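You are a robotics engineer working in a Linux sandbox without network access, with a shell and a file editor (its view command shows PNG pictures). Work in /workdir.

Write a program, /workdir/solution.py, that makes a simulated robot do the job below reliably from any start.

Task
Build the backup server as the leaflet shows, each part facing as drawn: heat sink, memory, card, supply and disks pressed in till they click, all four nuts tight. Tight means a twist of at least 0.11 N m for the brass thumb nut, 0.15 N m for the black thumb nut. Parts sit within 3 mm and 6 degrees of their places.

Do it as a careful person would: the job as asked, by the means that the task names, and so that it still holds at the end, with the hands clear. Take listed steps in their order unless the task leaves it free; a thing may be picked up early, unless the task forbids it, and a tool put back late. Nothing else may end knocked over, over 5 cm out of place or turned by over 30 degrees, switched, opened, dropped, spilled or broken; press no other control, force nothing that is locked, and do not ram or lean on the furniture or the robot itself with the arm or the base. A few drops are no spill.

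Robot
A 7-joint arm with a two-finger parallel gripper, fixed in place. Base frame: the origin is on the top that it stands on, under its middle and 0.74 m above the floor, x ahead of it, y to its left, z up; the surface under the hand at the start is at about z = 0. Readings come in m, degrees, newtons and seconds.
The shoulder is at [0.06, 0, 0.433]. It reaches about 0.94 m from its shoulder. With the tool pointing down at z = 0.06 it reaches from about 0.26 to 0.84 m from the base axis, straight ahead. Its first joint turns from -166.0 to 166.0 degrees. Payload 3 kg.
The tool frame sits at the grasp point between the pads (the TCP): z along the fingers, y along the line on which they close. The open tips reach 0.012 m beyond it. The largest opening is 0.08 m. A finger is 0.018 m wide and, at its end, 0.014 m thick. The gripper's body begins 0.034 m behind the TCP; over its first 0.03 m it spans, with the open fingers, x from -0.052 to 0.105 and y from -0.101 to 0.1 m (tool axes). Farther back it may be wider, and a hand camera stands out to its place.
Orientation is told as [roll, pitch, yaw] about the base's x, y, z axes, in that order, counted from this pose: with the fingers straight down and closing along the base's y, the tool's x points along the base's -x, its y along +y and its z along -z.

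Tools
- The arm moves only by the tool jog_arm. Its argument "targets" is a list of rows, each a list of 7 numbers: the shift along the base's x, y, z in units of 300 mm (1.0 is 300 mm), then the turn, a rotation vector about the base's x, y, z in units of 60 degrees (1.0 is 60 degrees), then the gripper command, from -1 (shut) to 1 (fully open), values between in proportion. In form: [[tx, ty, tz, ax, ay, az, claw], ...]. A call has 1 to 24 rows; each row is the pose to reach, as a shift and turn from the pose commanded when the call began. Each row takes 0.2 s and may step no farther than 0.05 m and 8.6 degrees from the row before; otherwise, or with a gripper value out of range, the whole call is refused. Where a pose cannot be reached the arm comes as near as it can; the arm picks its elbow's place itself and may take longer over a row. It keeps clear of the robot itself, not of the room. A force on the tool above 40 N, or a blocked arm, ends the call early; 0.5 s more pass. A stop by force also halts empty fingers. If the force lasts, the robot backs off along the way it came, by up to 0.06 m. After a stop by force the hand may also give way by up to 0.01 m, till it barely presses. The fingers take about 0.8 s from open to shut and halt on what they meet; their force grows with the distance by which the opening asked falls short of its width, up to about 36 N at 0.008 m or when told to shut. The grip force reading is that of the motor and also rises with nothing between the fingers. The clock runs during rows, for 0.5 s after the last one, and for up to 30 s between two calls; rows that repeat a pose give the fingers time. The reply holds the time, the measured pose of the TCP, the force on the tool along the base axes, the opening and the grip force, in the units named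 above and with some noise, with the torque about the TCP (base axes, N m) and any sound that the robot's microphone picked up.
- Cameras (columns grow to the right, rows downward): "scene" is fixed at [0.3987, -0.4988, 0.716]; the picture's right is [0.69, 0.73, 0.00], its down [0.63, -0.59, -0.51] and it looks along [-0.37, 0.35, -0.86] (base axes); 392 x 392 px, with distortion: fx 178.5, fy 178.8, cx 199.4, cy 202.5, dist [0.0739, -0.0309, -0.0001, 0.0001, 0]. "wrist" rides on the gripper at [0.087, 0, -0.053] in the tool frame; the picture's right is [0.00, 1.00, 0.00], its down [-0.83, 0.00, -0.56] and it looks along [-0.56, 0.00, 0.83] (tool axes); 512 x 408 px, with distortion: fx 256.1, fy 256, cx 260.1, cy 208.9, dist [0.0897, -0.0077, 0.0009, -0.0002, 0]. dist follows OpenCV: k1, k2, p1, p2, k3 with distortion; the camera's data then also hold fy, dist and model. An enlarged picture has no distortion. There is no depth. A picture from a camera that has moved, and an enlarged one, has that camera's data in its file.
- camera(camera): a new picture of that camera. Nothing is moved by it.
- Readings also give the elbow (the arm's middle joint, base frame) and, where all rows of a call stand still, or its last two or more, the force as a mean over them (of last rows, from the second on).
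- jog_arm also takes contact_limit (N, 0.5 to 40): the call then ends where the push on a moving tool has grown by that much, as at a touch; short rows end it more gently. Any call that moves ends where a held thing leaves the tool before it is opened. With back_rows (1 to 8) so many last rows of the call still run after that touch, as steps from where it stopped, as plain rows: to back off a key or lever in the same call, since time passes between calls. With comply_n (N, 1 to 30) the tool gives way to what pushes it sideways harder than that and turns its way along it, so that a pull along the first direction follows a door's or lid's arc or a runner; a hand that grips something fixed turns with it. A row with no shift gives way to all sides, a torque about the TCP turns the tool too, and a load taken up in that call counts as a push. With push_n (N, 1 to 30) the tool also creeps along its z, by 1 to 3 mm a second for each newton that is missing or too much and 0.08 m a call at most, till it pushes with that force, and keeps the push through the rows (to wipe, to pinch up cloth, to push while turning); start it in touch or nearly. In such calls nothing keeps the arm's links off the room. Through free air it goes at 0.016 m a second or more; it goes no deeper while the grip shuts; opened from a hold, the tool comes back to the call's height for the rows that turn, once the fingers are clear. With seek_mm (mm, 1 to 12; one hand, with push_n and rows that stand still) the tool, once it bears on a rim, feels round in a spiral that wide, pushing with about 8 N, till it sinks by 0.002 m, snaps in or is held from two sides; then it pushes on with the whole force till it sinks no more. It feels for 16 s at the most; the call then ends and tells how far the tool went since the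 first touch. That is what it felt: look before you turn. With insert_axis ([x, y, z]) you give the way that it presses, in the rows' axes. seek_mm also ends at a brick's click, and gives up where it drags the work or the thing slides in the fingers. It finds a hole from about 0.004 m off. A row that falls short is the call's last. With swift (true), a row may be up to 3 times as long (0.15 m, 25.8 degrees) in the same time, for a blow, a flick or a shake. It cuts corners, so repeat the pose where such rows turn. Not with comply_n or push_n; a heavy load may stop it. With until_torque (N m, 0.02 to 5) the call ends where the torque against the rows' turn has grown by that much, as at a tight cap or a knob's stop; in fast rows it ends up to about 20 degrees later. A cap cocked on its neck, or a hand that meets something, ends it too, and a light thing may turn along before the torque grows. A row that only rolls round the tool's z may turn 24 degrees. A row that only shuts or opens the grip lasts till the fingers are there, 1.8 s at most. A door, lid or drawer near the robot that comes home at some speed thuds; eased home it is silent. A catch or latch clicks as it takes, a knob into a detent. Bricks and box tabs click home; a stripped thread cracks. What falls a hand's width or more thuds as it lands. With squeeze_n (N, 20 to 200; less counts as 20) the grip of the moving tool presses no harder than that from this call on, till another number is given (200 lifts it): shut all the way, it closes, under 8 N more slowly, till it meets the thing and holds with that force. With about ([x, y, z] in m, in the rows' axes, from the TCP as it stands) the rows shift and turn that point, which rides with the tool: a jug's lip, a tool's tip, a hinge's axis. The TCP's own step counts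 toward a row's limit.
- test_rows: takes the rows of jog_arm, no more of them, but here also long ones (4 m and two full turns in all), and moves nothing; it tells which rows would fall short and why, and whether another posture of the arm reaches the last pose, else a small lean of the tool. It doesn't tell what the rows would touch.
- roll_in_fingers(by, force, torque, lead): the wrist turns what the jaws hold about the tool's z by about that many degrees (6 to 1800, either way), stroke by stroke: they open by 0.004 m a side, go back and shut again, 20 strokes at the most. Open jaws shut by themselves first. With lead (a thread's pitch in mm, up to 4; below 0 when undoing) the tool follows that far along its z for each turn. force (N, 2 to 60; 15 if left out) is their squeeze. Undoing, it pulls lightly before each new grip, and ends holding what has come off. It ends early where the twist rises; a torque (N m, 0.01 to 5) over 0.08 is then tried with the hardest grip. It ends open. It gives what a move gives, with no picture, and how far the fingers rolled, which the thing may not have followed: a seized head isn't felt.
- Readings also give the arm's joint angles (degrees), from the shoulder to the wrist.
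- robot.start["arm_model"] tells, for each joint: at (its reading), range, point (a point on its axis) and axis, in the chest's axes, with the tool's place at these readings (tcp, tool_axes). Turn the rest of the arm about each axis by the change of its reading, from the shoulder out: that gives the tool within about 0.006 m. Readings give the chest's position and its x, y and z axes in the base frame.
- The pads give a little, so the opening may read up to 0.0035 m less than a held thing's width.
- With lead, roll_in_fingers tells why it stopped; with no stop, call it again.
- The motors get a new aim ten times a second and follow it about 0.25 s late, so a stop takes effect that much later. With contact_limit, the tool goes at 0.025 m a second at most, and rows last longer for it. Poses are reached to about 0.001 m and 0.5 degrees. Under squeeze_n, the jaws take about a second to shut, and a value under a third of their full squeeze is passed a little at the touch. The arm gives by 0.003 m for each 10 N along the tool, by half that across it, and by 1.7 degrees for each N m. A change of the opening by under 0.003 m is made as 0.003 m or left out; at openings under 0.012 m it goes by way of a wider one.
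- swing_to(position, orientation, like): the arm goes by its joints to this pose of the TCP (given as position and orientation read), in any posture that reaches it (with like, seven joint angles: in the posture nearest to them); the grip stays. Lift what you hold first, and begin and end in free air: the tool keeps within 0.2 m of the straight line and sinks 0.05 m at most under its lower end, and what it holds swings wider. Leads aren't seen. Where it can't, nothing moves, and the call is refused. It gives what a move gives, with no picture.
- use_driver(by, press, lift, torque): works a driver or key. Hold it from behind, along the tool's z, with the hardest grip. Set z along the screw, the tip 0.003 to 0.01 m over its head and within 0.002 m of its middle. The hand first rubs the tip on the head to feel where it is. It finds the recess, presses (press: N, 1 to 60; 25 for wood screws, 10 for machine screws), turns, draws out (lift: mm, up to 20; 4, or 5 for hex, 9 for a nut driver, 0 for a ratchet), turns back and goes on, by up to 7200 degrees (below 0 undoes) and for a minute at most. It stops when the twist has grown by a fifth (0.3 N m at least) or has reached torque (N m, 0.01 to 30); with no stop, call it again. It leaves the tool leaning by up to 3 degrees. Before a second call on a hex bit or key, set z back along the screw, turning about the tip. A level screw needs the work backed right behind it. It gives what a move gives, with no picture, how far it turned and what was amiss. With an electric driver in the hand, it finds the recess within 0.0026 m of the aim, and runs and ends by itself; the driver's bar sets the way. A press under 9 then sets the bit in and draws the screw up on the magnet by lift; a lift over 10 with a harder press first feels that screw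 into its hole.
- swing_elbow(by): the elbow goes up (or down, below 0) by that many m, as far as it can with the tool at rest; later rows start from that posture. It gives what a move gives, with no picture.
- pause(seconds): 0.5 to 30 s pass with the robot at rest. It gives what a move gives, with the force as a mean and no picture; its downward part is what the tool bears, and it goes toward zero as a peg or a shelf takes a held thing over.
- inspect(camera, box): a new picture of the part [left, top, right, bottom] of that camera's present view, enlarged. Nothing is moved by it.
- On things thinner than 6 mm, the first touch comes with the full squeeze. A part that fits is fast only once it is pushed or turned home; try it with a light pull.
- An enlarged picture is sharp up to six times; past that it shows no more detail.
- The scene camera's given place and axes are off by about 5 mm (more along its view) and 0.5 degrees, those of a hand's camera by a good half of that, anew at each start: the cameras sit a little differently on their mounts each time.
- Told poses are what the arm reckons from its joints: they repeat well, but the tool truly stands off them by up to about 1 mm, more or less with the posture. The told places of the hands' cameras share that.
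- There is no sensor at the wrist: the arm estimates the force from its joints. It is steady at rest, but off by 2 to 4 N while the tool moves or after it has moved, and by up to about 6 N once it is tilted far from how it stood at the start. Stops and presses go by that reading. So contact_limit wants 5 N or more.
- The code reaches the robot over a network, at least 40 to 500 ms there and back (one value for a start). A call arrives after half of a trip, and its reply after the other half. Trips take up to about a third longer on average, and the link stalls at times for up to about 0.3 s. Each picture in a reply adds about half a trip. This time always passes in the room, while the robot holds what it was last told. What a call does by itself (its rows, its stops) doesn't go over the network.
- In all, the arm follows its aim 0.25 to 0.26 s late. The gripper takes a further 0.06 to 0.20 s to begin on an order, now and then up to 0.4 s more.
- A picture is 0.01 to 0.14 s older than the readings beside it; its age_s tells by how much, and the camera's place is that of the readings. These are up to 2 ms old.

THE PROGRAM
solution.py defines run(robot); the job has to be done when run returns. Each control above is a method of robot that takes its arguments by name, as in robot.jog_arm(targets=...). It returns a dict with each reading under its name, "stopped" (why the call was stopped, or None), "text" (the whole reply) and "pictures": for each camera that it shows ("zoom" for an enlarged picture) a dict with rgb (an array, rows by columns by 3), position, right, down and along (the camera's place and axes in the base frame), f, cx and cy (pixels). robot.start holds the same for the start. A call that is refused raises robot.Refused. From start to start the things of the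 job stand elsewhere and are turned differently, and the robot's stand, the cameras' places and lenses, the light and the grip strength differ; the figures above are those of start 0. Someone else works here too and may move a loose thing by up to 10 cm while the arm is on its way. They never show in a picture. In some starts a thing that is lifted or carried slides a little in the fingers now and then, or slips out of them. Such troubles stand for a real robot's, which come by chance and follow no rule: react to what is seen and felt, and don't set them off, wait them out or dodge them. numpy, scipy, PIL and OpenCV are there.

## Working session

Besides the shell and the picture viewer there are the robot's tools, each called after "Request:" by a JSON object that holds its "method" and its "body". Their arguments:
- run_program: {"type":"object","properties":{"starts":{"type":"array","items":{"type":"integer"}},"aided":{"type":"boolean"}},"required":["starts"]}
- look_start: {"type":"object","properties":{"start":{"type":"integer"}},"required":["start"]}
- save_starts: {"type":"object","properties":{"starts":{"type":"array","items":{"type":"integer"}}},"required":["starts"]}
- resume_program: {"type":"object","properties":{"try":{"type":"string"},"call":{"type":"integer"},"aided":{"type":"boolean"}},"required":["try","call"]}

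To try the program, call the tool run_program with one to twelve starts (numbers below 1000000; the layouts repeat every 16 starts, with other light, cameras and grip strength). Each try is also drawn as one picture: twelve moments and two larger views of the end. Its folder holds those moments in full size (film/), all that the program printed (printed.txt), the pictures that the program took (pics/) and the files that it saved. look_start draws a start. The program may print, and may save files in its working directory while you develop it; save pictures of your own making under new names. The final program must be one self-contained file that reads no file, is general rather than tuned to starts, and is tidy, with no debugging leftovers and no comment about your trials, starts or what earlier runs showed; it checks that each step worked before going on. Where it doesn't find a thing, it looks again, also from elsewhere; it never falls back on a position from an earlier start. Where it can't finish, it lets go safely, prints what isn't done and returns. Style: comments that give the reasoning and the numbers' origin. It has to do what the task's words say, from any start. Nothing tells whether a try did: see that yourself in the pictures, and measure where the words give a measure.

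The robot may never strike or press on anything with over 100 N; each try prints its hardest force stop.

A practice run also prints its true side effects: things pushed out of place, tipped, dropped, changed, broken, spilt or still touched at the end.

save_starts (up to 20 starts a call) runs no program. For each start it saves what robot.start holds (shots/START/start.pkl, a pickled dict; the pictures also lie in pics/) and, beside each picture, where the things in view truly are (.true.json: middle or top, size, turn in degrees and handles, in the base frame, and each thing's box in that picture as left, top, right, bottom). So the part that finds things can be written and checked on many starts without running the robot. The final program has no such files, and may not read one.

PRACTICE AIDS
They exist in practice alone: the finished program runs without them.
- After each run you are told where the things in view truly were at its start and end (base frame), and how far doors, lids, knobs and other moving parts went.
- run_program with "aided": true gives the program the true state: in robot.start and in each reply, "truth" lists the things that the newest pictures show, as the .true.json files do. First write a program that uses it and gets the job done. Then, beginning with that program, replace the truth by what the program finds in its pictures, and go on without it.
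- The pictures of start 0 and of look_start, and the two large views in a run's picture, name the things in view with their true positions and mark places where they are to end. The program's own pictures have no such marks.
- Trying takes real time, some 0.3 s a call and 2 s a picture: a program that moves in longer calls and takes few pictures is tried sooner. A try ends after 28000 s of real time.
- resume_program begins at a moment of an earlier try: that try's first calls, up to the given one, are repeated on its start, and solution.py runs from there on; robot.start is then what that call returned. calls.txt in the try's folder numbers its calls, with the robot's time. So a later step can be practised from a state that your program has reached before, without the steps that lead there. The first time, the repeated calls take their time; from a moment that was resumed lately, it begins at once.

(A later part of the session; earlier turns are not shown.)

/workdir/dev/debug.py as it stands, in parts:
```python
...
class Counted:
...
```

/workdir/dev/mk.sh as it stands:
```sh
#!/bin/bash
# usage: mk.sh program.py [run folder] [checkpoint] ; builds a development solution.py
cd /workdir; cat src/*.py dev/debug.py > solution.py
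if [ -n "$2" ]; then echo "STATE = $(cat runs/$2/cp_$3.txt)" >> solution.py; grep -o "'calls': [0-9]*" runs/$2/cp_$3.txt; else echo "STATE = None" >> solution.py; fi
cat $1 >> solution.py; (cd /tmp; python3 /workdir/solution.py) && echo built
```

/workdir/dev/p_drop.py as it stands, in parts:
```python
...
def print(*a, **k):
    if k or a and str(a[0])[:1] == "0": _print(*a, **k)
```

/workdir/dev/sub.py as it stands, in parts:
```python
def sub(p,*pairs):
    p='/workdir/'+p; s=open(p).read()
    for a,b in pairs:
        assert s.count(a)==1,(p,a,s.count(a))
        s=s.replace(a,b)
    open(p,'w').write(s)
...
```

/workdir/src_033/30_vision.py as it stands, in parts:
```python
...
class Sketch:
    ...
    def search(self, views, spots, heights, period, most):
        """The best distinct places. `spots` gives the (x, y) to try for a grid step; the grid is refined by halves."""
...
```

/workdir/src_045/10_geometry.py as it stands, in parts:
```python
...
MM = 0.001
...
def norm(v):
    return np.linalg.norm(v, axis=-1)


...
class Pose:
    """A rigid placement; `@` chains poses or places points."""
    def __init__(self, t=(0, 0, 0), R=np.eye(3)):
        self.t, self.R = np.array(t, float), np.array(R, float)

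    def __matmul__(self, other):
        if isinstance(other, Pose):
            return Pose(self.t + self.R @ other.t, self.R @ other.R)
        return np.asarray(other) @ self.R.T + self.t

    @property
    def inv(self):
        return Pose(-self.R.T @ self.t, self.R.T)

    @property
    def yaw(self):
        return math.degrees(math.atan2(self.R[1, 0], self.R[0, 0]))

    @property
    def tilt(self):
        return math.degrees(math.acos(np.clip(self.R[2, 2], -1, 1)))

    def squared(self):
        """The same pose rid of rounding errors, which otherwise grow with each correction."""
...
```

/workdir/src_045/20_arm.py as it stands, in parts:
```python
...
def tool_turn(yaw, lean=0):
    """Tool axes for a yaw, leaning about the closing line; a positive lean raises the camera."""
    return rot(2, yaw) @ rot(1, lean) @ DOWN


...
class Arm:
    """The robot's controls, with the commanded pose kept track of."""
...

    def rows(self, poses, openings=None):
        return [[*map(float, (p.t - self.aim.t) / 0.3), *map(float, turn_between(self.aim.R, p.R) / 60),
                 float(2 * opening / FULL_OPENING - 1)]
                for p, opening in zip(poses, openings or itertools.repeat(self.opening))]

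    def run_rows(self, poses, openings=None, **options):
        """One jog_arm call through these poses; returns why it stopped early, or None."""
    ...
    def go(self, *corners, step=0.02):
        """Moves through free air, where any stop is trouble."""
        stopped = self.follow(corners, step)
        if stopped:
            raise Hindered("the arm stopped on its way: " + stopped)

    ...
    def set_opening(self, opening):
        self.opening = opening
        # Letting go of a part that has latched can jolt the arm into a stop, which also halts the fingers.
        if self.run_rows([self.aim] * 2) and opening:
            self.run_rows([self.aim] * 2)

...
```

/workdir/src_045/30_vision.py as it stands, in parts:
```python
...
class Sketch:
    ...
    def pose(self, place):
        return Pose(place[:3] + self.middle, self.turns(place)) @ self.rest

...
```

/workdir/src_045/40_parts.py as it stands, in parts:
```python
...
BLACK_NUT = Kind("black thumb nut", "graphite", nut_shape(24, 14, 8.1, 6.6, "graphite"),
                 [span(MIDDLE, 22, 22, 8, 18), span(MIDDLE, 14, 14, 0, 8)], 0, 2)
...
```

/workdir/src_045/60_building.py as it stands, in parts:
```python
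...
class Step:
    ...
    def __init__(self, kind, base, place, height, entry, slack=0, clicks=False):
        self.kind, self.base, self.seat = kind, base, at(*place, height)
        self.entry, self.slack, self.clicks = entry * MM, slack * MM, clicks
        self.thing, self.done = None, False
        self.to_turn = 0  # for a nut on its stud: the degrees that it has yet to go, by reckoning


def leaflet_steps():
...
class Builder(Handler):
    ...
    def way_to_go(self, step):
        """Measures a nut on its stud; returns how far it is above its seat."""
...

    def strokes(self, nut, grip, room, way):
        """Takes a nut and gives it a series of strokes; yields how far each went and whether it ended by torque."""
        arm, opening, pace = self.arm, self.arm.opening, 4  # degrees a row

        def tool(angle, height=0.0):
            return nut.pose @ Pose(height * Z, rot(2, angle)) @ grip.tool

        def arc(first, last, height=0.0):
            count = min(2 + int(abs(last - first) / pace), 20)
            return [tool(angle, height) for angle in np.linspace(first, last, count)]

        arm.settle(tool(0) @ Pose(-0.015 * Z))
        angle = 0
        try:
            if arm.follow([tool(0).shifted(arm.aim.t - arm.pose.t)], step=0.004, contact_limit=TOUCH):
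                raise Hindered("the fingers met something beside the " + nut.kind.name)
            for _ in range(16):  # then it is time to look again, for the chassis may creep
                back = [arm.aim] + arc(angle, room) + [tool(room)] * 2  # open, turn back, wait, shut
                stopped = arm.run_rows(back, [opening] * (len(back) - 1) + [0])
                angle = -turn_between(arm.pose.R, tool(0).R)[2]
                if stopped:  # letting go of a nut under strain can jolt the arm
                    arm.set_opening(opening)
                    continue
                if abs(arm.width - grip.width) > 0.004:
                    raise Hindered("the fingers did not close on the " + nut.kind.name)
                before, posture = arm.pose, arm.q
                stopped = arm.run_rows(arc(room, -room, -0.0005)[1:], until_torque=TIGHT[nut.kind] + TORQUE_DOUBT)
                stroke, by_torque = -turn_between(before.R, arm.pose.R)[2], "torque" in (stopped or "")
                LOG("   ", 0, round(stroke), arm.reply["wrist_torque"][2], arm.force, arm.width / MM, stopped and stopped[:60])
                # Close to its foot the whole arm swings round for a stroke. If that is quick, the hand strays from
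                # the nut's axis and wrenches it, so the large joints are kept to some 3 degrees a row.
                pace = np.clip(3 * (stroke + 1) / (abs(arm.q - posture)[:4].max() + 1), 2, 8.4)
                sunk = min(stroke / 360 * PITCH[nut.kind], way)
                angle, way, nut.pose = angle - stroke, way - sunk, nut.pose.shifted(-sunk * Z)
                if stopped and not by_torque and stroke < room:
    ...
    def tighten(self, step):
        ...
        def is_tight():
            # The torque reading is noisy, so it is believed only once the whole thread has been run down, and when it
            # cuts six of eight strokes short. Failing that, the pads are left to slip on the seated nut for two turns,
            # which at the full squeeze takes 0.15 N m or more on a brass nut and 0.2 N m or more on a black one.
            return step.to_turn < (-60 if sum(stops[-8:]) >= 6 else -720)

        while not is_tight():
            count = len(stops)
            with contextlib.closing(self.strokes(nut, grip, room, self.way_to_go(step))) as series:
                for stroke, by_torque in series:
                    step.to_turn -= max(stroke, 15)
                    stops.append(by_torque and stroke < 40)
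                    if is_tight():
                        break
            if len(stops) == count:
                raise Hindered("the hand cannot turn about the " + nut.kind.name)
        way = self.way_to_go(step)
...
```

```bash
cd /workdir && cp solution_045.txt solution.py; cat runs/047*/trace.txt | cut -c1-400; ls runs/047*/pics
```

```text
1 pause 0 {'seconds': 0.5} t 3203.4 [364.7 -70.4 144.2] [-0.2, -8.2, 3.6] F [-3.5, -2.6, -10.6] T [0.03, -0.07, -0.17] w 0.022 27.9 q [-47  16  43 169  48 -13 -57] | mean force: [0.99, -1.55, -1.4] / stops so far: 1, the hardest at 86 N / stopped: the force on the tool passed its limit at 86 N (the readings are from after the stop); the commanded pose is now the measured one
2 pause 0 {'seconds': 0.5} t 3204.5 [366.4 -70.5 139.9] [0.1, -8.2, 3.5] F [1.4, -3.3, -15.5] T [0.27, -0.1, -0.25] w 0.0217 28.0 q [-47  18  43 168  48 -14 -57] | mean force: [0.91, -0.81, -2.27] / stops so far: 1, the hardest at 86 N
3 pause 0 {'seconds': 0.5} t 3205.6 [366.5 -70.4 139.6] [-0.2, -8.3, 3.7] F [0.1, -2.3, -9.8] T [-0.08, -0.07, -0.19] w 0.0215 28.6 q [-47  18  43 168  48 -15 -57] | mean force: [2.48, -0.85, -6.6] / stops so far: 1, the hardest at 86 N
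4 pause 0 {'seconds': 0.5} t 3206.7 [366.8 -70.2 138.7] [-0.1, -8.4, 3.7] F [-1.2, 6.1, 13.1] T [-0.06, -0.21, -0.1] w 0.0213 28.0 q [-47  18  43 168  47 -15 -57] | mean force: [2.66, -0.47, -7.36] / stops so far: 1, the hardest at 86 N
5 v001
6 jog_arm 4 {} t 3208.4 [366.3 -70.4 139.6] [-0.2, -8.3, 3.6] F [0.2, -2.4, -10.9] T [0.06, -0.32, -0.22] w 0.0213 27.7 q [-47  18  43 168  48 -15 -57] | mean force: [3.66, -0.31, -7.61] / roll: [210.0, -260.0] / stops so far: 1, the hardest at 86 N
7 jog_arm 4 {} t 3209.8 [366.6 -70.4 139.3] [0.0, -8.3, 3.6] F [4.4, -2.2, -14.1] T [-0.03, 0.04, -0.18] w 0.0213 28.1 q [-47  18  43 168  48 -15 -57] | mean force: [4.06, -0.1, -7.53] / roll: [210.0, -260.0] / stops so far: 1, the hardest at 86 N
8 jog_arm 1 {} t 3210.7 [366.7 -70.5 139.2] [0.0, -8.1, -2.4] F [5.7, -5.6, -14.6] T [0.0, 0.11, -0.07] w 0.0213 27.9 q [-45  18  42 168  51 -15 -54] | roll: [200.0, -270.0] / stops so far: 1, the hardest at 86 N
9 jog_arm 1 {} t 3211.5 [367.  -70.3 138.8] [0.0, -8.4, -8.0] F [3.1, 4.4, 3.0] T [-0.04, 0.08, 0.03] w 0.0213 27.8 q [-45  19  43 167  54 -17 -50] | roll: [200.0, -280.0] / stops so far: 1, the hardest at 86 N
10 jog_arm 1 {} t 3212.3 [366.5 -70.4 139.8] [0.0, -8.3, -14.3] F [-1.6, -2.4, -11.3] T [0.04, -0.17, -0.16] w 0.0213 28.4 q [-43  19  42 167  57 -17 -46] | roll: [190.0, -280.0] / stops so far: 1, the hardest at 86 N
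11 jog_arm 1 {} t 3213.2 [367.6 -69.9 139.1] [-0.1, -8.4, -20.2] F [5.6, 4.7, -1.2] T [0.08, 0.2, -0.19] w 0.0213 28.2 q [-40  20  41 166  61 -18 -42] | roll: [180.0, -290.0] / stops so far: 1, the hardest at 86 N
12 jog_arm 1 {} t 3214.1 [367.6 -69.8 139.3] [-0.2, -8.5, -26.2] F [3.2, 0.3, -11.9] T [-0.14, -0.13, -0.35] w 0.0213 28.1 q [-39  20  41 165  64 -19 -39] | roll: [180.0, -300.0] / stops so far: 1, the hardest at 86 N
13 jog_arm 1 {} t 3214.9 [367.6 -69.7 139.4] [-0.3, -8.4, -32.4] F [3.8, 0.3, -11.3] T [-0.21, -0.21, -0.4] w 0.0213 28.2 q [-35  20  39 164  70 -18 -37] | roll: [170.0, -310.0] / stops so far: 1, the hardest at 86 N
14 v001
1768_zoom.json
1768_zoom.png
1777_zoom.json
1777_zoom.png
```

```bash
cd /workdir && python3 - <<'E'
import cv2,numpy as np
fs=['runs/045_start109/pics/1744_zoom.png','runs/045_start109/pics/1758_zoom.png','runs/045_start109/pics/1778_zoom.png','runs/046_start109/pics/1763_wrist.png','runs/047_start109/pics/1768_zoom.png','runs/047_start109/pics/1777_zoom.png']
a=[cv2.resize(cv2.imread(f),(512,408)) for f in fs]
a=[(255*(i/255.)**0.7).astype(np.uint8) for i in a]
cv2.imwrite('/tmp/m.png',np.vstack([np.hstack(a[:3]),np.hstack(a[3:])]))
E
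ls runs/047_start109/film; grep -n "BLACK_NUT" src/40_parts.py src/50_handling.py; grep -n -A14 "^def thumb_nut\|^def nut" src/40_parts.py
python3 - <<'E'
import re,glob
for run in sorted(glob.glob('/workdir/runs/042_*')):
    L=open(run+'/trace.txt').read().split('\n'); last=-99
    for i,l in enumerate(L):
        if "'until_torque': 0.31" in l:
            if i-last>25: print(run[-2:],L[i-1][:175])
            last=i
E
```

```text
00_3197s.png
01_3197s.png
02_3197s.png
03_3197s.png
04_3197s.png
05_3197s.png
06_3215s.png
07_3215s.png
08_3215s.png
09_3215s.png
10_3215s.png
11_3215s.png
src/40_parts.py:142:BLACK_NUT = Kind("black thumb nut", "graphite", nut_shape(24, 14, 8.1, 6.6, "graphite"),
src/40_parts.py:167:KINDS = [BOARD, SUPPLY, BAR, *DISKS.values(), HEAT_SINK, CARD, MEMORY, FAN, PROCESSOR, BRASS_NUT, BLACK_NUT]
src/50_handling.py:18:         BLACK_NUT: [((0, 0, 16), 0, 22.5)]}
69:def nut_shape(head, neck, neck_height, bore, colour):
70-    top = neck_height + 10
71-    return Shape([rod(0, 0, head, (neck_height, top), colour), rod(0, 0, neck, (0, neck_height), colour)],
72-                 [ring((0, 0, z), bore) for z in (0, top)])
73-
74-
75-RESTS = {"upright": np.eye(3), "on +x": rot(1, 90), "on -x": rot(1, -90), "on +y": rot(0, -90), "on -y": rot(0, 90),
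76-         "upside down": rot(1, 180)}
77-
78-
79-class Kind:
80-    """A sort of part: its looks, its bulk, the turn after which it is the same again, and how many the kit has."""
81-
82-    def __init__(self, name, colour, shape, hull, period, count=1):
83-        self.name, self.colour, self.shape, self.hull = name, colour, shape, Boxes.of(hull)
65 1027 jog_arm 20 {} t 1894.7 [ 235.8 -115.1  147. ] [0.0, -0.1, 63.1] F [0.6, -1.0, -0.1] T [0.03, -0.31, -0.05] w 0.0215 40.6 q [ -51    9   40  172   99   -6 -173] | mean for
65 1137 jog_arm 15 {} t 2186.1 [ 412.5 -106.7  147.4] [0.0, 0.2, 44.3] F [1.3, -2.5, 0.3] T [0.07, -0.36, 0.02] w 0.0214 40.7 q [-10  12  -5 160   7   8 -66] | mean force: [0.7, 
66 1195 jog_arm 20 {} t 2039.5 [230.9 -70.8 145.3] [0.4, 39.9, 27.2] F [0.8, 0.6, 0.7] T [0.11, 0.04, 0.06] w 0.0217 33.0 q [ 89  43 -66 168  43  48 -57] | mean force: [0.98, 0.1
66 1323 jog_arm 15 {} t 2389.9 [406.5 -81.2 145.9] [0.3, 0.0, -36.0] F [2.3, 0.9, 2.2] T [0.04, 0.12, 0.28] w 0.0215 33.3 q [ 77  51 -71 154  87  47 -34] | mean force: [1.93, 0.5
68 1175 jog_arm 18 {} t 2297.5 [191.7 -60.4 144.9] [0.2, 40.0, 20.4] F [-1.3, -2.8, -1.0] T [0.08, 0.01, 0.05] w 0.021 33.3 q [-86 -42 113 172  49  51 -55] | mean force: [-2.34, 
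68 1292 jog_arm 15 {} t 2665.5 [367.5 -66.2 147.3] [-0.3, -0.3, 40.5] F [0.2, -0.5, 0.2] T [-0.2, -0.08, -0.17] w 0.0213 32.9 q [-44  10  20 166 -44   5 -21] | mean force: [-1.15
69 1117 jog_arm 20 {} t 2155.9 [ 229.  -114.2  147.3] [0.2, -4.0, 131.2] F [3.3, 2.2, 1.4] T [-0.22, 0.13, 0.09] w 0.0211 44.9 q [ -16   16  -31  159 -142  -14  -35] | mean force
69 1152 jog_arm 20 {} t 2233.9 [ 228.4 -113.6  146. ] [0.0, 0.1, -168.8] F [1.8, 3.1, 1.0] T [-0.07, 0.23, 0.1] w 0.0217 45.6 q [ -27   13  -20  162 -145   -8  -93] | mean force:
69 1268 jog_arm 15 {} t 2540.0 [ 408.1 -125.1  147.4] [0.0, -0.3, 143.0] F [3.5, 1.0, 1.9] T [-0.01, 0.28, -0.02] w 0.0211 44.7 q [ -67   18   37  156  -47   14 -128] | mean forc
70 1084 jog_arm 19 {} t 1955.2 [225.  -11.4 144.6] [0.2, 40.0, 54.5] F [-0.3, 2.7, -0.1] T [-0.27, 0.33, -0.06] w 0.0211 37.3 q [-62 -46 116 172  50  48 -63] | mean force: [0.48,
70 1231 jog_arm 15 {} t 2358.2 [401.8 -25.  146.9] [0.1, -0.2, 38.3] F [-1.4, 1.8, 0.2] T [-0.3, 0.04, -0.06] w 0.0218 37.2 q [-35  12  21 163 -35   7 -17] | mean force: [-1.14, 
71 3004 jog_arm 17 {} t 4756.6 [196.1 -48.8 148.5] [0.2, 43.8, 19.5] F [1.9, -3.6, 0.9] T [0.32, -0.15, -0.52] w 0.0215 40.1 q [-21   6  14 172 -26  47   0] | mean force: [1.2, -
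71 3099 jog_arm 15 {} t 5047.6 [192.2 -46.3 139.8] [-0.3, 40.0, 25.6] F [1.1, -3.5, 1.0] T [0.25, -0.04, -0.67] w 0.0215 39.8 q [108  59 -64 171  66  65 -64] | mean force: [0.25,
71 3153 jog_arm 20 {} t 5139.8 [367.  -47.  146.8] [0.1, 8.3, 60.0] F [0.9, -2.2, 2.4] T [0.52, 0.17, -0.35] w 0.0211 39.9 q [  91   51  -70  160   82   43 -116] | mean force: [1
72 1140 jog_arm 20 {} t 2215.3 [235.  -95.2 145.9] [0.0, 36.0, 16.1] F [3.3, -5.8, -2.3] T [0.14, 0.26, -0.28] w 0.0219 34.8 q [-101  -42  112  167   44   47  -57] | mean force: 
72 1250 jog_arm 15 {} t 2520.8 [ 358.4 -221.5  146.6] [-0.2, 0.0, -1.8] F [0.3, -3.1, -1.0] T [-0.1, 0.16, -0.12] w 0.0216 35.1 q [ 41  35 -62 152  75  32 -86] | mean force: [0.3
74 1495 jog_arm 20 {} t 2480.2 [238.5 -61.8 146.1] [-0.1, 36.0, 33.9] F [0.6, -4.4, 0.9] T [0.04, 0.03, 0.15] w 0.0211 33.1 q [ 97  46 -67 170  50  47 -64] | mean force: [0.02, -
74 1598 jog_arm 15 {} t 2758.2 [414.2 -49.6 147.1] [-0.1, 0.0, 46.0] F [3.2, -3.4, 0.1] T [-0.1, 0.21, 0.18] w 0.0218 33.3 q [  70   33  -62  155   75   29 -106] | mean force: [2
75 1032 jog_arm 20 {} t 1631.8 [ 245.  -128.6  147.2] [-0.2, -0.2, 58.6] F [3.6, -1.8, -1.1] T [0.17, 0.16, 0.04] w 0.0218 36.1 q [ -72   15   56  168  100  -13 -176] | mean forc
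75 1354 jog_arm 15 {} t 2294.7 [ 424.7 -133.7  147.6] [0.0, 0.1, 70.3] F [2.4, -1.7, -1.5] T [-0.1, 0.12, 0.13] w 0.0211 36.2 q [-13  14  -5 157   7  10 -96] | mean force: [1.85,
77 1427 jog_arm 15 {} t 2996.6 [186.8 -79.1 146.7] [-0.1, -11.9, 178.5] F [-0.2, 1.5, -0.7] T [-0.24, 0.18, 0.27] w 0.0211 34.3 q [-55  20  47 168 124 -19  49] | mean force: [-0.
77 1654 jog_arm 20 {} t 3595.5 [364.3 -69.9 147.4] [0.1, -8.0, 18.1] F [3.6, -3.7, -8.1] T [0.09, 0.02, 0.21] w 0.0214 34.0 q [-51  14  45 170  42  -9 -68] | mean force: [-0.9, -
78 1491 jog_arm 18 {} t 2913.8 [193.7 -49.4 148.5] [-0.3, 44.1, 21.5] F [1.3, -2.0, 0.3] T [0.14, 0.12, 0.07] w 0.0216 35.1 q [-84 -44 114 170  46  56 -52] | mean force: [1.07, -
78 1612 jog_arm 20 {} t 3301.6 [366.9 -51.5 147.2] [0.0, -8.1, 59.0] F [-0.3, -2.3, -0.9] T [0.16, 0.01, 0.23] w 0.0218 34.9 q [  13   25  -41  151 -108  -26   26] | mean force: 
```

View /tmp/m.png

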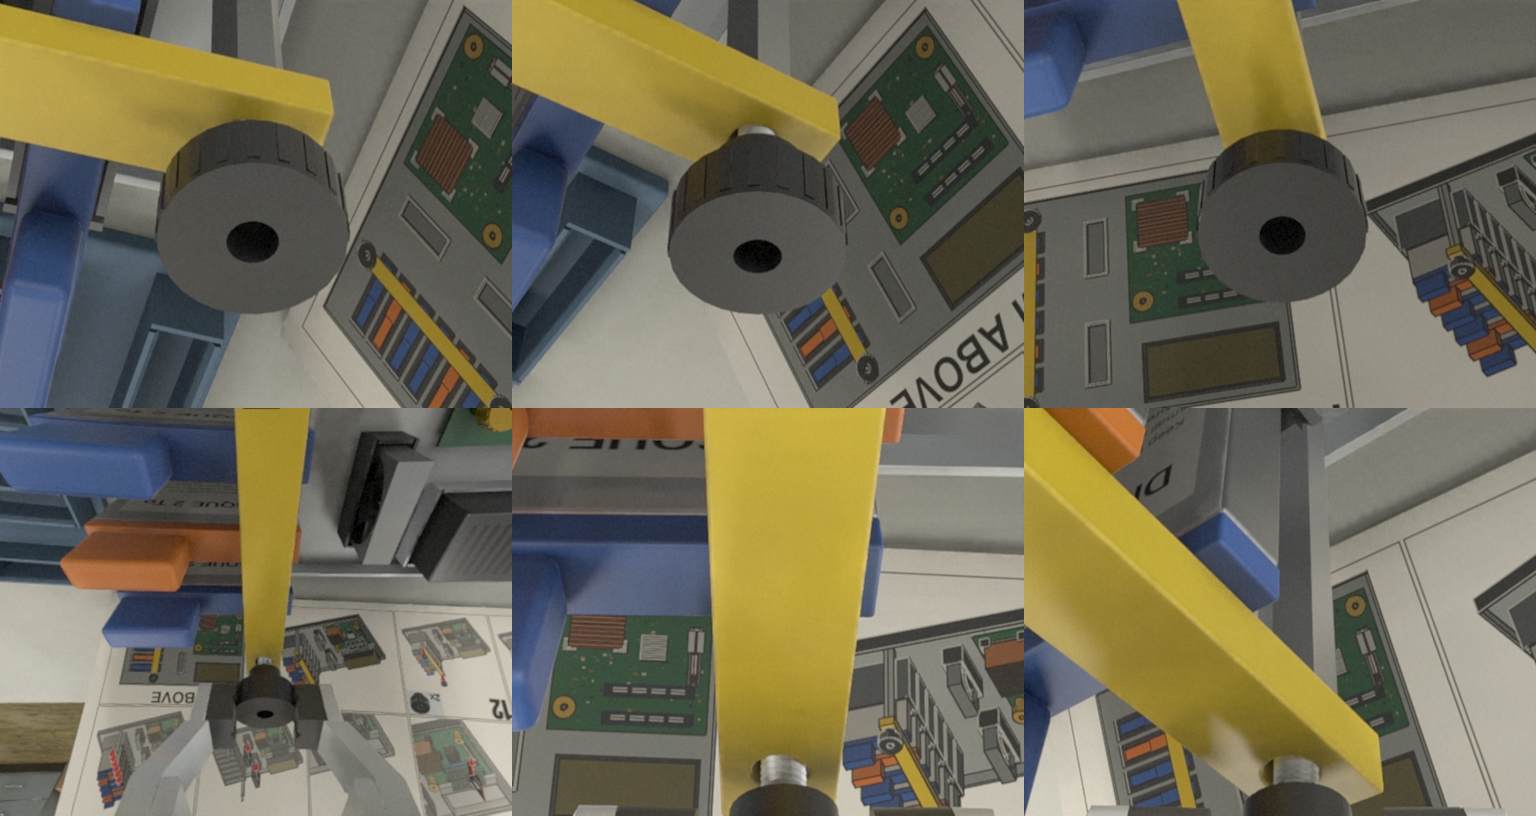

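```bash
cd /workdir && for b in 043 044 045; do wc -l runs/${b}_*/calls.txt | sort -n | awk '{printf "%s ",$1}'; echo; done; python3 - <<'E'
import re,glob,numpy as np
tot=0;bad=0
for run in sorted(glob.glob('/workdir/runs/04[012]_*')+glob.glob('/workdir/runs/039_*')):
    L=open(run+'/trace.txt').read().split('\n'); last=-99
    for i,l in enumerate(L):
        if "'until_torque'" in l:
            if i-last>25: first=i
            last=i
            m=re.search(r"F \[([^]]*)\].*mean force: \[([^]]*)\]",L[i-1])
            if not m: continue
            d=np.array(m[1].split(','),float)-np.array(m[2].split(','),float); tot+=1
            if np.linalg.norm(d)>6:
                bad+=1; print(run[-11:],(i-first)//2,round(np.linalg.norm(d)),re.sub(r"jog_arm.*? t \S+|T \[.*?\]","",L[i-1].split('|')[0]))
print(tot,bad)
E
cat > dev/p_spike.py <<'E'
def run(robot):
    robot = Counted(robot); arm = Arm(robot); arm.opening = 0
    arm.set_opening(0.031)
    c = np.array([0.3644, -0.0703, 0.147])
    def trial(name, lean, yaw, dz, n=2, **k):
        tool = Pose(c + dz * Z, tool_turn(yaw, lean))
        arm.go(tool, step=0.004)
        for _ in range(n):
            s = arm.run_rows([tool] * 2, [0.031, 0], **k); F = [arm.reply["ft_force"][2]]
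            for _ in range(2):
                s = s or arm.run_rows([tool] * 3); F.append(arm.reply["ft_force"][2])
            print(name, F, round((arm.pose.t - tool.t)[2] / MM, 1), arm.width, arm.q.round(), s and s[:70])
            arm.set_opening(0.031); arm.go(tool)
    trial("same", -8, 3.5, 0, 3)
    trial("soft", -8, 3.5, 0, 2, squeeze_n=20)
    trial("upright", 0, 3.5, 0, 2, squeeze_n=200)
    trial("yaw", -8, -40, 0, 2)
    trial("same", -8, 3.5, 0, 1)
E
bash dev/mk.sh dev/p_spike.py
```

```text
1264 1314 1370 1393 1407 1487 1507 1748 1985 2458 2793 3061 21787 
1345 1370 1437 1468 1487 1522 1567 1723 1728 1736 1749 1925 19057 
1255 1281 1298 1332 1384 1438 1468 1573 1616 1655 1685 1798 17783 
039_start19 8 6 1271  [ 214.3 -123.2  144.4] [0.0, 3.9, 45.1] F [-2.1, 2.0, -7.6]  w 0.021 44.1 q [ -15   10    5  171  112   -4 -167] 
039_start19 12 10 1279  [ 214.3 -122.9  143.6] [-0.1, 4.1, 45.2] F [-1.3, 7.2, 7.5]  w 0.0216 44.0 q [ -13   10    2  170  114   -4 -170] 
039_start19 14 16 1283  [ 213.8 -122.6  142.7] [0.2, 4.0, 45.2] F [-3.9, 7.7, 14.9]  w 0.021 44.1 q [ -12   10    2  170  112   -4 -168] 
039_start19 15 11 1285  [ 213.8 -122.3  142. ] [0.1, 4.0, 45.2] F [-3.9, 10.8, 5.7]  w 0.0213 44.0 q [ -10   11    0  170  114   -4 -169] 
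039_start19 20 20 1295  [ 213.4 -121.9  142. ] [0.0, 4.1, 44.6] F [0.3, 11.2, 17.7]  w 0.0219 43.8 q [ -10   11    0  170  115   -4 -170] 
039_start19 21 15 1297  [ 212.5 -121.6  142.5] [0.2, 4.2, 45.0] F [-4.1, 9.5, 11.6]  w 0.0213 44.1 q [ -12   11    2  170  114   -4 -170] 
039_start19 22 12 1299  [ 212.5 -121.6  141.4] [0.0, 4.4, 44.8] F [-5.0, 6.6, 9.7]  w 0.021 44.1 q [  -9   11   -2  170  116   -4 -171] 
039_start19 23 18 1301  [ 212.3 -121.3  140.7] [0.2, 3.8, 44.5] F [-4.3, 13.8, 14.6]  w 0.021 44.0 q [ -11   11    0  170  116   -3 -171] 
039_start19 24 19 1303  [ 212.1 -121.1  140.6] [0.3, 3.7, 45.1] F [-4.6, 15.9, 13.7]  w 0.0216 43.9 q [ -10   11   -1  170  115   -3 -171] 
039_start19 25 7 1305  [ 211.7 -121.4  140.6] [0.0, 4.0, 45.3] F [-0.8, -1.0, -5.7]  w 0.0216 44.3 q [  -6   11   -4  170  117   -3 -173] 
039_start21 1 7 1403  [ 227.4 -112.1  146.8] [-0.1, 3.9, 71.3] F [-1.9, 0.6, 6.1]  w 0.0211 29.8 q [   2   10   -8  170  116   -3 -194] 
039_start21 13 8 1427  [ 227.  -112.7  143.7] [-0.2, 4.0, 71.3] F [-3.3, 2.6, 8.3]  w 0.0216 30.2 q [   7   11  -13  169  119   -2 -196] 
039_start23 13 9 2798  [367.2 -62.9 142.6] [-0.2, 4.0, 59.3] F [-3.6, -0.3, 8.0]  w 0.0216 34.0 q [-47  12  24 164 -56  10 -27] 
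039_start23 21 9 2814  [366.9 -63.1 142. ] [-0.2, 3.9, 59.2] F [-3.7, 0.5, 7.0]  w 0.0219 33.9 q [-53  13  29 163 -60  12 -24] 
039_start23 22 7 2816  [366.9 -62.9 141.9] [-0.5, 4.0, 59.3] F [-3.3, 1.6, 4.8]  w 0.021 33.9 q [-55  13  31 163 -62  12 -23] 
039_start23 27 8 2826  [366.7 -63.8 141.3] [-0.2, 3.8, 59.5] F [-3.1, 0.0, 6.4]  w 0.0219 33.8 q [-50  12  26 164 -59  11 -26] 
040_start33 12 11 1060  [ 236.3 -116.9  143.5] [0.1, -0.3, 62.6] F [-3.1, 6.2, 11.1]  w 0.0217 42.2 q [ -34    9   23  171  102   -3 -176] 
040_start33 13 7 1062  [ 236.2 -116.8  142.9] [-0.1, -0.3, 62.8] F [0.8, -3.9, -0.6]  w 0.021 42.2 q [ -32    9   20  170  105   -3 -180] 
040_start33 14 15 1064  [ 236.  -117.   142.3] [0.0, -0.3, 62.6] F [-2.9, 7.9, 15.3]  w 0.0217 42.8 q [ -30    9   19  170  105   -3 -179] 
040_start33 15 11 1066  [ 235.9 -117.   141.9] [0.3, -0.2, 62.5] F [-4.9, 5.5, 11.6]  w 0.0217 42.1 q [ -28    9   18  171  102   -2 -176] 
040_start33 20 6 1077  [ 235.9 -116.8  142.2] [0.2, -0.1, 62.6] F [-1.0, -3.9, -1.9]  w 0.021 41.6 q [ -29    9   18  170  104   -3 -178] 
040_start33 22 7 1081  [ 235.6 -117.   141.5] [0.2, -0.1, 62.8] F [-4.7, 6.9, 3.2]  w 0.0217 42.0 q [ -26    9   15  170  104   -2 -178] 
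040_start33 24 17 1085  [ 235.8 -116.4  140.8] [-0.1, 0.2, 63.2] F [-3.1, 7.0, 18.7]  w 0.0217 41.5 q [ -24   10   13  169  109   -3 -183] 
040_start33 26 15 1089  [ 235.9 -116.1  140.7] [0.0, 0.1, 62.9] F [-1.9, 7.5, 16.8]  w 0.021 41.9 q [ -24   10   13  169  108   -2 -182] 
040_start43 13 7 1001  [ 245.5 -129.5  143.2] [-0.2, 0.1, 58.8] F [-1.7, 4.7, 7.1]  w 0.021 36.1 q [ -56   13   41  169   99   -8 -173] 
040_start43 20 6 1016  [ 245.6 -129.1  142.3] [-0.3, 0.0, 58.8] F [0.9, 2.5, 9.9]  w 0.021 35.6 q [ -51   12   36  168  103   -8 -177] 
040_start43 24 16 1024  [ 245.7 -128.6  141. ] [0.0, -0.2, 58.8] F [-2.2, 7.2, 16.2]  w 0.0213 36.1 q [ -47   11   32  170   96   -6 -169] 
040_start43 26 17 1028  [ 245.8 -128.5  141.4] [-0.1, -0.2, 59.2] F [-2.2, 6.6, 19.5]  w 0.0216 36.2 q [ -44   11   31  170   95   -5 -169] 
040_start43 28 17 1032  [ 245.5 -129.1  141.1] [-0.2, -0.2, 59.2] F [-0.9, 9.2, 17.2]  w 0.0216 35.6 q [ -40   11   27  170   98   -5 -171] 
040_start43 29 10 1034  [ 245.8 -128.6  140.8] [-0.1, -0.4, 59.1] F [-2.9, 2.3, 13.6]  w 0.0216 36.2 q [ -43   11   29  169   98   -5 -171] 
040_start43 30 10 1036  [ 245.5 -129.1  141.1] [-0.1, -0.1, 59.0] F [2.7, -5.5, -1.7]  w 0.0216 35.9 q [ -48   12   34  169   99   -6 -173] 
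042_start65 2 8 1031  [ 235.6 -115.4  146.7] [-0.1, 0.0, 63.0] F [2.1, -0.5, 8.4]  w 0.0211 41.2 q [ -48   10   36  171  105   -6 -180] 
042_start65 5 8 1037  [ 235.5 -115.1  146. ] [-0.1, -0.2, 63.2] F [1.5, -2.0, 12.9]  w 0.0212 41.1 q [ -36    8   25  172  101   -3 -174] 
042_start65 8 7 1043  [ 235.4 -115.1  145.1] [-0.3, 0.0, 62.9] F [0.0, -0.2, 6.6]  w 0.0211 40.5 q [ -32    9   21  171  105   -3 -179] 
042_start65 11 10 1049  [ 235.1 -115.4  144.4] [0.0, -0.3, 62.8] F [0.5, 0.6, 11.2]  w 0.0211 40.9 q [ -28    8   18  172  102   -2 -175] 
042_start65 12 14 1051  [ 235.1 -115.3  144. ] [-0.1, -0.1, 63.1] F [0.7, -8.7, -10.5]  w 0.0216 41.1 q [ -26    9   16  171  104   -2 -178] 
042_start65 13 14 1053  [ 234.8 -115.   143.8] [-0.2, 0.0, 62.9] F [-3.8, 4.2, 13.3]  w 0.0218 41.6 q [ -24    9   14  171  106   -2 -179] 
042_start65 15 21 1057  [ 234.6 -114.6  143. ] [-0.1, -0.2, 62.8] F [-4.9, 11.0, 17.0]  w 0.0215 40.9 q [ -25    9   15  171  106   -2 -180] 
042_start65 20 14 1068  [ 234.4 -114.3  142.8] [0.0, -0.3, 62.5] F [1.8, -9.4, -10.1]  w 0.0218 40.9 q [ -21    9   11  171  104   -1 -177] 
042_start65 21 15 1070  [ 234.1 -114.2  142.3] [-0.2, -0.3, 62.7] F [-2.4, 5.1, 14.7]  w 0.0214 40.8 q [ -20    9   10  170  108   -1 -181] 
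042_start65 22 12 1072  [ 233.7 -113.9  141.7] [-0.1, -0.1, 62.7] F [1.1, -8.1, -7.9]  w 0.0214 40.8 q [ -19    9    9  170  108   -1 -181] 
042_start65 24 12 1076  [ 234. -114.  141.] [0.0, 0.1, 62.5] F [0.4, -7.4, -8.4]  w 0.021 40.2 q [ -19   10    9  170  108   -2 -181] 
042_start65 26 8 1080  [ 233.  -114.7  140.7] [0.2, 0.1, 62.6] F [-4.7, 6.2, 5.8]  w 0.0212 40.9 q [ -18    9    8  170  106   -1 -179] 
042_start65 27 10 1082  [ 233.4 -114.   140.5] [0.3, 0.1, 62.8] F [-4.6, 4.6, 9.3]  w 0.0212 40.7 q [ -17    9    7  171  106   -1 -178] 
042_start65 28 16 1084  [ 232.3 -114.7  140.8] [0.1, -0.5, 62.6] F [-5.9, 9.8, 13.6]  w 0.0212 41.1 q [ -16    9    6  171  106    0 -179] 
042_start65 29 11 1086  [ 232.5 -114.2  140.4] [0.2, -0.1, 62.6] F [-5.4, 7.0, 9.1]  w 0.0211 41.1 q [ -15    9    5  171  107   -1 -179] 
042_start75 26 8 1084  [ 244.4 -127.9  140.9] [0.1, 0.1, 58.6] F [0.4, 2.9, 8.1]  w 0.0218 36.2 q [ -50   13   36  168  102   -8 -176] 
042_start77 0 11 1654  [364.3 -69.9 147.4] [0.1, -8.0, 18.1] F [3.6, -3.7, -8.1]  w 0.0214 34.0 q [-51  14  45 170  42  -9 -68] 
5419 48
built
```

Request:
{"method": "resume_program", "body": {"try": "045_start109", "call": 1685}}

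```text
start 109: the program ran to its end; ended at 3278 s after 54 calls; force stops 2, the hardest at 121 N; side effects: none; picture: runs/048_start109/film.png
truly, at the start (base frame, m): server chassis middle [0.271, -0.001, 0.065], turned -87.0 degrees; mainboard middle [0.315, 0.391, 0.02], turned -91.0 degrees; processor middle [0.16, 0.425, 0.019], turned -91.0 degrees; cooling fan middle [0.225, -0.205, 0.033], turned -90.0 degrees; cooling fan middle [0.263, -0.312, 0.033], turned 177.0 degrees; clamp bar middle [0.275, -0.418, 0.013], turned -90.0 degrees; brass thumb nut middle [0.04, 0.312, 0.009], turned -70.0 degrees; brass thumb nut middle [0.151, 0.241, 0.019], turned -91.0 degrees; heat sink middle [0.159, 0.355, 0.024], turned -91.0 degrees; memory module middle [0.356, 0.25, 0.023], turned -91.0 degrees; memory module middle [0.306, 0.252, 0.023], turned -91.0 degrees; network card middle [0.241, 0.253, 0.031], turned -91.0 degrees; hard disk middle [0.341, -0.225, 0.068], turned -90.0 degrees; hard disk middle [0.295, -0.225, 0.068], turned -90.0 degrees; hard disk middle [0.387, -0.225, 0.068], turned -90.0 degrees; hard disk middle [0.387, -0.33, 0.068], turned -90.0 degrees
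truly, at the end (base frame, m): server chassis middle [0.271, 0.001, 0.065], turned -88.0 degrees; mainboard middle [0.235, 0.082, 0.027], turned -88.0 degrees; cooling fan middle [0.323, -0.008, 0.033], turned -88.0 degrees; cooling fan middle [0.223, -0.013, 0.033], turned 92.0 degrees; clamp bar middle [0.276, -0.075, 0.114], turned -87.0 degrees; brass thumb nut middle [0.28, 0.031, 0.029], turned 23.0 degrees; brass thumb nut middle [0.182, 0.133, 0.029], turned -152.0 degrees; heat sink middle [0.206, 0.049, 0.04], turned -87.0 degrees; memory module middle [0.262, 0.099, 0.033], turned -87.0 degrees; memory module middle [0.285, 0.1, 0.033], turned -88.0 degrees; network card middle [0.228, 0.134, 0.041], turned -88.0 degrees; power supply middle [0.342, 0.089, 0.028], turned -87.0 degrees; hard disk middle [0.342, -0.096, 0.068], turned -87.0 degrees; hard disk middle [0.238, -0.1, 0.068], turned -87.0 degrees; hard disk middle [0.264, -0.099, 0.068], turned -87.0 degrees; hard disk middle [0.29, -0.098, 0.068], turned -88.0 degrees
same [9.7, 21.0, -14.1] -5.2 0.0217 [-47.  17.  43. 168.  48. -13. -57.] stopped in row 3: the force on the tool passed its limit at 63 N (the 
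same [-11.8, -11.8, -11.8] 1.5 0.0217 [-48.  14.  45. 170.  48. -12. -56.] stopped in row 2: the force on the tool passed its limit at 121 N (the
same [6.8, -1.5, 22.1] -3.0 0.0215 [-46.  16.  43. 169.  48. -13. -57.] None
soft [-8.4, -7.9, -8.5] -6.1 0.0217 [-46.  17.  42. 168.  48. -14. -57.] None
soft [-10.7, -11.0, -12.0] -9.4 0.0217 [-46.  18.  42. 168.  47. -15. -57.] None
upright [-1.2, -2.8, -1.0] 0.5 0.0213 [ 11.   9. -15. 168.  33.   4. -40.] None
upright [-2.7, -1.3, -2.8] 0.4 0.0213 [ 11.   9. -15. 168.  33.   4. -40.] None
yaw [-1.4, -1.4, -1.5] 0.9 0.0215 [-13.  13.  17. 166.  64. -11. -21.] None
yaw [-2.0, -1.9, -1.9] 0.9 0.0215 [-13.  13.  18. 166.  64. -11. -20.] None
same [-2.9, 8.8, -8.4] 0.8 0.0213 [-44.  13.  38. 171.  35. -12. -46.] None
```

```bash
cd /workdir && cp solution_045.txt solution.py; head -20 runs/048*/trace.txt | cut -c1-330
```

```text
1 jog_arm 2 {} t 3203.6 [364.3 -70.1 146.4] [-0.1, -8.2, 3.6] F [-0.3, -0.1, -2.5] T [-0.05, -0.19, -0.17] w 0.0314 0.0 q [-48  15  44 169  48 -13 -57] | mean force: [0.69, -0.17, -3.89] / roll: [210.0, -260.0]
2 jog_arm 2 {} t 3204.7 [364.4 -70.3 147.6] [-0.1, -8.2, 3.6] F [-0.6, -0.3, -1.9] T [0.01, -0.23, -0.21] w 0.0314 0.1 q [-48  15  44 169  48 -12 -57] | roll: [210.0, -270.0]
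3 jog_arm 2 {} t 3206.1 [364.5 -70.6 147.5] [0.3, -8.0, 3.5] F [-3.9, -0.8, 9.7] T [0.01, -0.2, -0.12] w 0.0219 28.0 q [-48  15  44 169  48 -12 -57] | mean force: [-0.65, -0.86, -0.54] / roll: [210.0, -270.0]
4 jog_arm 3 {} t 3207.5 [365.4 -70.7 144.4] [0.4, -8.0, 3.5] F [-4.8, 4.1, 21.0] T [-0.06, -0.1, -0.13] w 0.0217 28.1 q [-47  16  44 169  48 -12 -57] | mean force: [1.32, -0.76, -2.19] / roll: [210.0, -270.0]
5 jog_arm 3 {} t 3209.2 [366.3 -70.3 141.8] [0.3, -8.0, 3.5] F [8.5, -3.1, -14.1] T [-0.31, 0.17, -0.08] w 0.0217 28.0 q [-47  17  43 168  48 -13 -57] | mean force: [1.85, -1.55, -6.47] / roll: [210.0, -260.0] / stops so far: 1, the hardest at 63 N / stopped in row 3: the force on the tool passed its limit at 63 N (the readings 
6 jog_arm 2 {} t 3211.0 [366.1 -70.3 141.9] [0.5, -8.0, 3.4] F [0.1, -0.8, -2.3] T [0.09, 0.17, -0.21] w 0.0317 0.0 q [-47  17  43 168  48 -13 -57] | mean force: [0.27, -0.58, -4.26] / roll: [210.0, -260.0] / stops so far: 1, the hardest at 63 N
7 jog_arm 2 {} t 3212.8 [364.1 -69.9 149.6] [0.0, -8.2, 3.5] F [0.9, -1.5, -3.0] T [0.08, 0.17, -0.17] w 0.0317 0.0 q [-48  14  45 170  48 -12 -56] | roll: [210.0, -270.0] / stops so far: 1, the hardest at 63 N
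8 jog_arm 2 {} t 3214.7 [364.  -70.3 148.5] [0.1, -8.2, 3.4] F [-0.7, -2.8, -11.8] T [0.07, -0.08, -0.3] w 0.0217 27.5 q [-48  14  45 170  48 -12 -56] | mean force: [0.29, -1.14, -0.73] / roll: [210.0, -260.0] / stops so far: 2, the hardest at 121 N / stopped in row 2: the force on the tool passed its limit at 121 N (the reading
9 jog_arm 2 {} t 3216.9 [364.6 -69.9 147.3] [-0.1, -8.4, 3.7] F [0.3, 0.2, -2.3] T [-0.18, -0.16, -0.09] w 0.0315 0.1 q [-49  15  45 170  47 -13 -56] | mean force: [0.58, -0.39, -4.29] / roll: [210.0, -260.0] / stops so far: 2, the hardest at 121 N
10 jog_arm 2 {} t 3217.9 [364.9 -70.2 148.2] [-0.3, -8.0, 3.7] F [0.4, 0.3, -1.3] T [-0.21, -0.15, -0.14] w 0.0315 0.0 q [-46  14  43 169  49 -12 -57] | roll: [210.0, -260.0] / stops so far: 2, the hardest at 121 N
11 jog_arm 2 {} t 3219.2 [364.9 -70.1 148.2] [-0.3, -8.0, 3.7] F [-3.9, 3.4, 6.8] T [-0.02, 0.03, -0.19] w 0.0213 27.6 q [-46  14  43 169  49 -12 -57] | mean force: [0.47, 0.24, -0.69] / roll: [210.0, -260.0] / stops so far: 2, the hardest at 121 N
12 jog_arm 3 {} t 3220.4 [365.9 -70.4 144.6] [-0.1, -8.1, 3.7] F [9.4, -1.8, -1.5] T [-0.13, -0.24, -0.07] w 0.0217 28.2 q [-46  16  43 169  48 -13 -57] | mean force: [0.91, -0.06, -0.72] / roll: [210.0, -260.0] / stops so far: 2, the hardest at 121 N
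13 jog_arm 3 {} t 3221.6 [366.2 -70.2 144. ] [-0.2, -8.1, 3.7] F [-5.3, 8.4, 22.1] T [0.0, 0.07, -0.11] w 0.0215 28.6 q [-46  16  43 169  48 -13 -57] | mean force: [2.1, -0.36, -6.59] / roll: [210.0, -260.0] / stops so far: 2, the hardest at 121 N
14 jog_arm 2 {} t 3223.7 [366.  -70.  144.3] [-0.2, -8.1, 3.6] F [0.2, -0.1, -2.3] T [-0.15, -0.06, -0.26] w 0.0315 0.0 q [-46  16  43 169  48 -13 -57] | mean force: [0.09, -0.05, -4.91] / roll: [210.0, -260.0] / stops so far: 2, the hardest at 121 N
15 jog_arm 2 {} t 3224.7 [365.9 -70.  144.3] [-0.2, -8.1, 3.6] F [0.3, 0.0, -2.2] T [-0.16, -0.06, -0.25] w 0.0315 0.1 q [-46  16  43 169  48 -13 -57] | mean force: [0.32, -0.03, -2.32] / roll: [210.0, -260.0] / stops so far: 2, the hardest at 121 N
16 jog_arm 2 {} t 3225.7 [365.9 -70.  144.3] [-0.2, -8.1, 3.6] F [0.5, -0.1, -2.4] T [-0.16, -0.04, -0.25] w 0.0315 0.0 q [-46  16  43 169  48 -13 -57] | mean force: [0.33, -0.02, -2.33] / roll: [210.0, -260.0] / stops so far: 2, the hardest at 121 N
17 jog_arm 2 {'squeeze_n': 20} t 3227.9 [366.1 -70.2 142.4] [0.0, -8.1, 3.6] F [0.7, -0.2, -8.4] T [-0.05, -0.09, -0.21] w 0.0217 18.1 q [-46  16  42 169  48 -13 -57] | mean force: [0.9, -0.45, -1.23] / roll: [210.0, -260.0] / stops so far: 2, the hardest at 121 N
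18 jog_arm 3 {} t 3229.1 [366.8 -70.1 140.9] [-0.2, -8.2, 3.7] F [6.5, -0.5, -7.9] T [-0.01, -0.04, -0.17] w 0.0217 17.3 q [-46  17  42 168  48 -14 -57] | mean force: [3.23, -0.61, -5.89] / roll: [210.0, -260.0] / stops so far: 2, the hardest at 121 N
19 jog_arm 3 {} t 3230.3 [366.7 -70.1 140.9] [-0.2, -8.2, 3.7] F [4.7, -1.8, -8.5] T [-0.09, 0.03, -0.21] w 0.0217 17.3 q [-46  17  42 168  48 -14 -57] | mean force: [4.12, -1.53, -6.79] / roll: [210.0, -260.0] / stops so far: 2, the hardest at 121 N
20 jog_arm 2 {} t 3232.3 [366.6 -70.6 140.8] [-0.1, -8.1, 3.5] F [-0.1, -0.4, -2.3] T [-0.04, -0.03, -0.22] w 0.0317 0.1 q [-46  17  42 168  48 -14 -57] | mean force: [0.27, -0.24, -4.74] / roll: [210.0, -260.0] / stops so far: 2, the hardest at 121 N
```

```bash
cd /workdir && for b in 042 043 044; do wc -l runs/${b}_*/calls.txt | grep -v total | sed 's/runs.*start//; s/\/calls.txt//' | awk '{printf "L%d:%s ",$2%16,$1}'; echo; done; python3 - <<'E'
import re,glob,numpy as np
D={}
for run in sorted(glob.glob('/workdir/runs/04[012]_*')+glob.glob('/workdir/runs/039_*')):
    L=open(run+'/trace.txt').read().split('\n')
    for i,l in enumerate(L):
        if "'until_torque'" in l:
            m=re.search(r"F \[([^]]*)\].*mean force: \[([^]]*)\]",L[i-1])
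            if m: D.setdefault(run,[]).append(np.linalg.norm(np.array(m[1].split(','),float)-np.array(m[2].split(','),float)))
calm=np.concatenate([d for d in D.values() if max(d)<6]); rest=np.concatenate([d for d in D.values() if max(d)>=6])
print(np.histogram(calm,[0,1,2,3,3.5,4,4.5,5,6,99])[0],np.histogram(rest,[0,1,2,3,3.5,4,4.5,5,6,99])[0])
exec(open('/workdir/dev/sub.py').read())
sub('src/20_arm.py',('''    def rows(self, poses, openings=None):''','''    @property
    def is_chattering(self):
        """At rest, a force reading keeps within some 3 N of the mean; far more means that the hand vibrates."""
        return norm(self.reply["ft_force"] - self.force) > 5

    def rows(self, poses, openings=None):'''))
sub('src/60_building.py',
('''        self.to_turn = 0  # for a nut on its stud: the degrees that it has yet to go, by reckoning
''','''        self.to_turn = 0  # for a nut on its stud: the degrees that it has yet to go, by reckoning
        self.chatters = 0  # and how often the hand has chattered on it
'''),
('''    def strokes(self, nut, grip, room, way):''','''    def strokes(self, step, grip, room, way):'''),
('''        arm, opening, pace = self.arm, self.arm.opening, 4  # degrees a row
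''','''        arm, nut, opening, pace = self.arm, step.thing, self.arm.opening, 4  # degrees a row
'''),
('''                back = [arm.aim] + arc(angle, room) + [tool(room)] * 2  # open, turn back, wait, shut
''','''                begin = room * (1 - step.chatters % 4 / 3)
                back = [arm.aim] + arc(angle, begin) + [tool(begin)] * 2  # open, turn back, wait, shut
'''),
('''                if stopped:  # letting go of a nut under strain can jolt the arm
                    arm.set_opening(opening)
''','''                # Letting go of a nut under strain can jolt the arm. And in some postures the hand chatters on a nut
                # that it holds, which builds up to hard blows; so it lets go at once and takes it farther round.
                if stopped or arm.is_chattering:
                    step.chatters += arm.is_chattering
                    arm.set_opening(opening)
'''),
('''arm.run_rows(arc(room, -room, -0.0005)[1:]''','''arm.run_rows(arc(begin, -room, -0.0005)[1:]'''),
('''self.strokes(nut, grip, room, self.way_to_go(step))''','''self.strokes(step, grip, room, self.way_to_go(step))'''))
E
diff -r src_045 src; sed -n 61,64p src/10_geometry.py
cat > dev/p_spike.py <<'E'
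def run(robot):
    from types import SimpleNamespace as NS
    robot = Counted(robot); arm = Arm(robot); arm.opening = 0
    print("chattering", arm.is_chattering)
    arm.set_opening(0.031)
    nut = NS(pose=Pose((0.3644, -0.0703, 0.147)), kind=BLACK_NUT)
    grip = NS(tool=Pose(R=tool_turn(-56.5, -8)), width=0.0225)
    arm.go(nut.pose @ grip.tool)
    step = leaflet_steps()[-1]; step.thing = nut
    me = NS(arm=arm, back_off=lambda: None)
    for k, s in enumerate(Builder.strokes(me, step, grip, 60, 0.006)):
        print(s, step.chatters)
        if k == 8: break
E
bash dev/mk.sh dev/p_spike.py
```

```text
L1:1253 L2:1428 L4:1397 L5:1384 L6:1348 L7:3248 L8:1414 L9:31064 L10:1727 L11:1461 L13:1753 L14:1748 
L0:1264 L1:2458 L2:1748 L3:1985 L4:1393 L5:1370 L6:1314 L7:1507 L8:1407 L9:2793 L10:1487 L11:3061 
L4:1925 L5:1487 L6:1345 L7:1468 L8:1437 L9:1723 L10:1749 L11:1736 L12:1370 L13:1728 L14:1567 L15:1522 
[2534 1623  203   30   20    7   13    3    0] [534 324  47   7  10   6   4   6  48]
diff -r src_045/20_arm.py src/20_arm.py
326a327,331
>     @property
>     def is_chattering(self):
>         """At rest, a force reading keeps within some 3 N of the mean; far more means that the hand vibrates."""
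>         return norm(self.reply["ft_force"] - self.force) > 5
> 
diff -r src_045/60_building.py src/60_building.py
19a20
>         self.chatters = 0  # and how often the hand has chattered on it
209c210
<     def strokes(self, nut, grip, room, way):
---
>     def strokes(self, step, grip, room, way):
211c212
<         arm, opening, pace = self.arm, self.arm.opening, 4  # degrees a row
---
>         arm, nut, opening, pace = self.arm, step.thing, self.arm.opening, 4  # degrees a row
226c227,228
<                 back = [arm.aim] + arc(angle, room) + [tool(room)] * 2  # open, turn back, wait, shut
---
>                 begin = room * (1 - step.chatters % 4 / 3)
>                 back = [arm.aim] + arc(angle, begin) + [tool(begin)] * 2  # open, turn back, wait, shut
229c231,234
<                 if stopped:  # letting go of a nut under strain can jolt the arm
---
>                 # Letting go of a nut under strain can jolt the arm. And in some postures the hand chatters on a nut
>                 # that it holds, which builds up to hard blows; so it lets go at once and takes it farther round.
>                 if stopped or arm.is_chattering:
>                     step.chatters += arm.is_chattering
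235c240
<                 stopped = arm.run_rows(arc(room, -room, -0.0005)[1:], until_torque=TIGHT[nut.kind] + TORQUE_DOUBT)
---
>                 stopped = arm.run_rows(arc(begin, -room, -0.0005)[1:], until_torque=TIGHT[nut.kind] + TORQUE_DOUBT)
271c276
<             with contextlib.closing(self.strokes(nut, grip, room, self.way_to_go(step))) as series:
---
>             with contextlib.closing(self.strokes(step, grip, room, self.way_to_go(step))) as series:
def norm(v):
    return np.linalg.norm(v, axis=-1)


built
```

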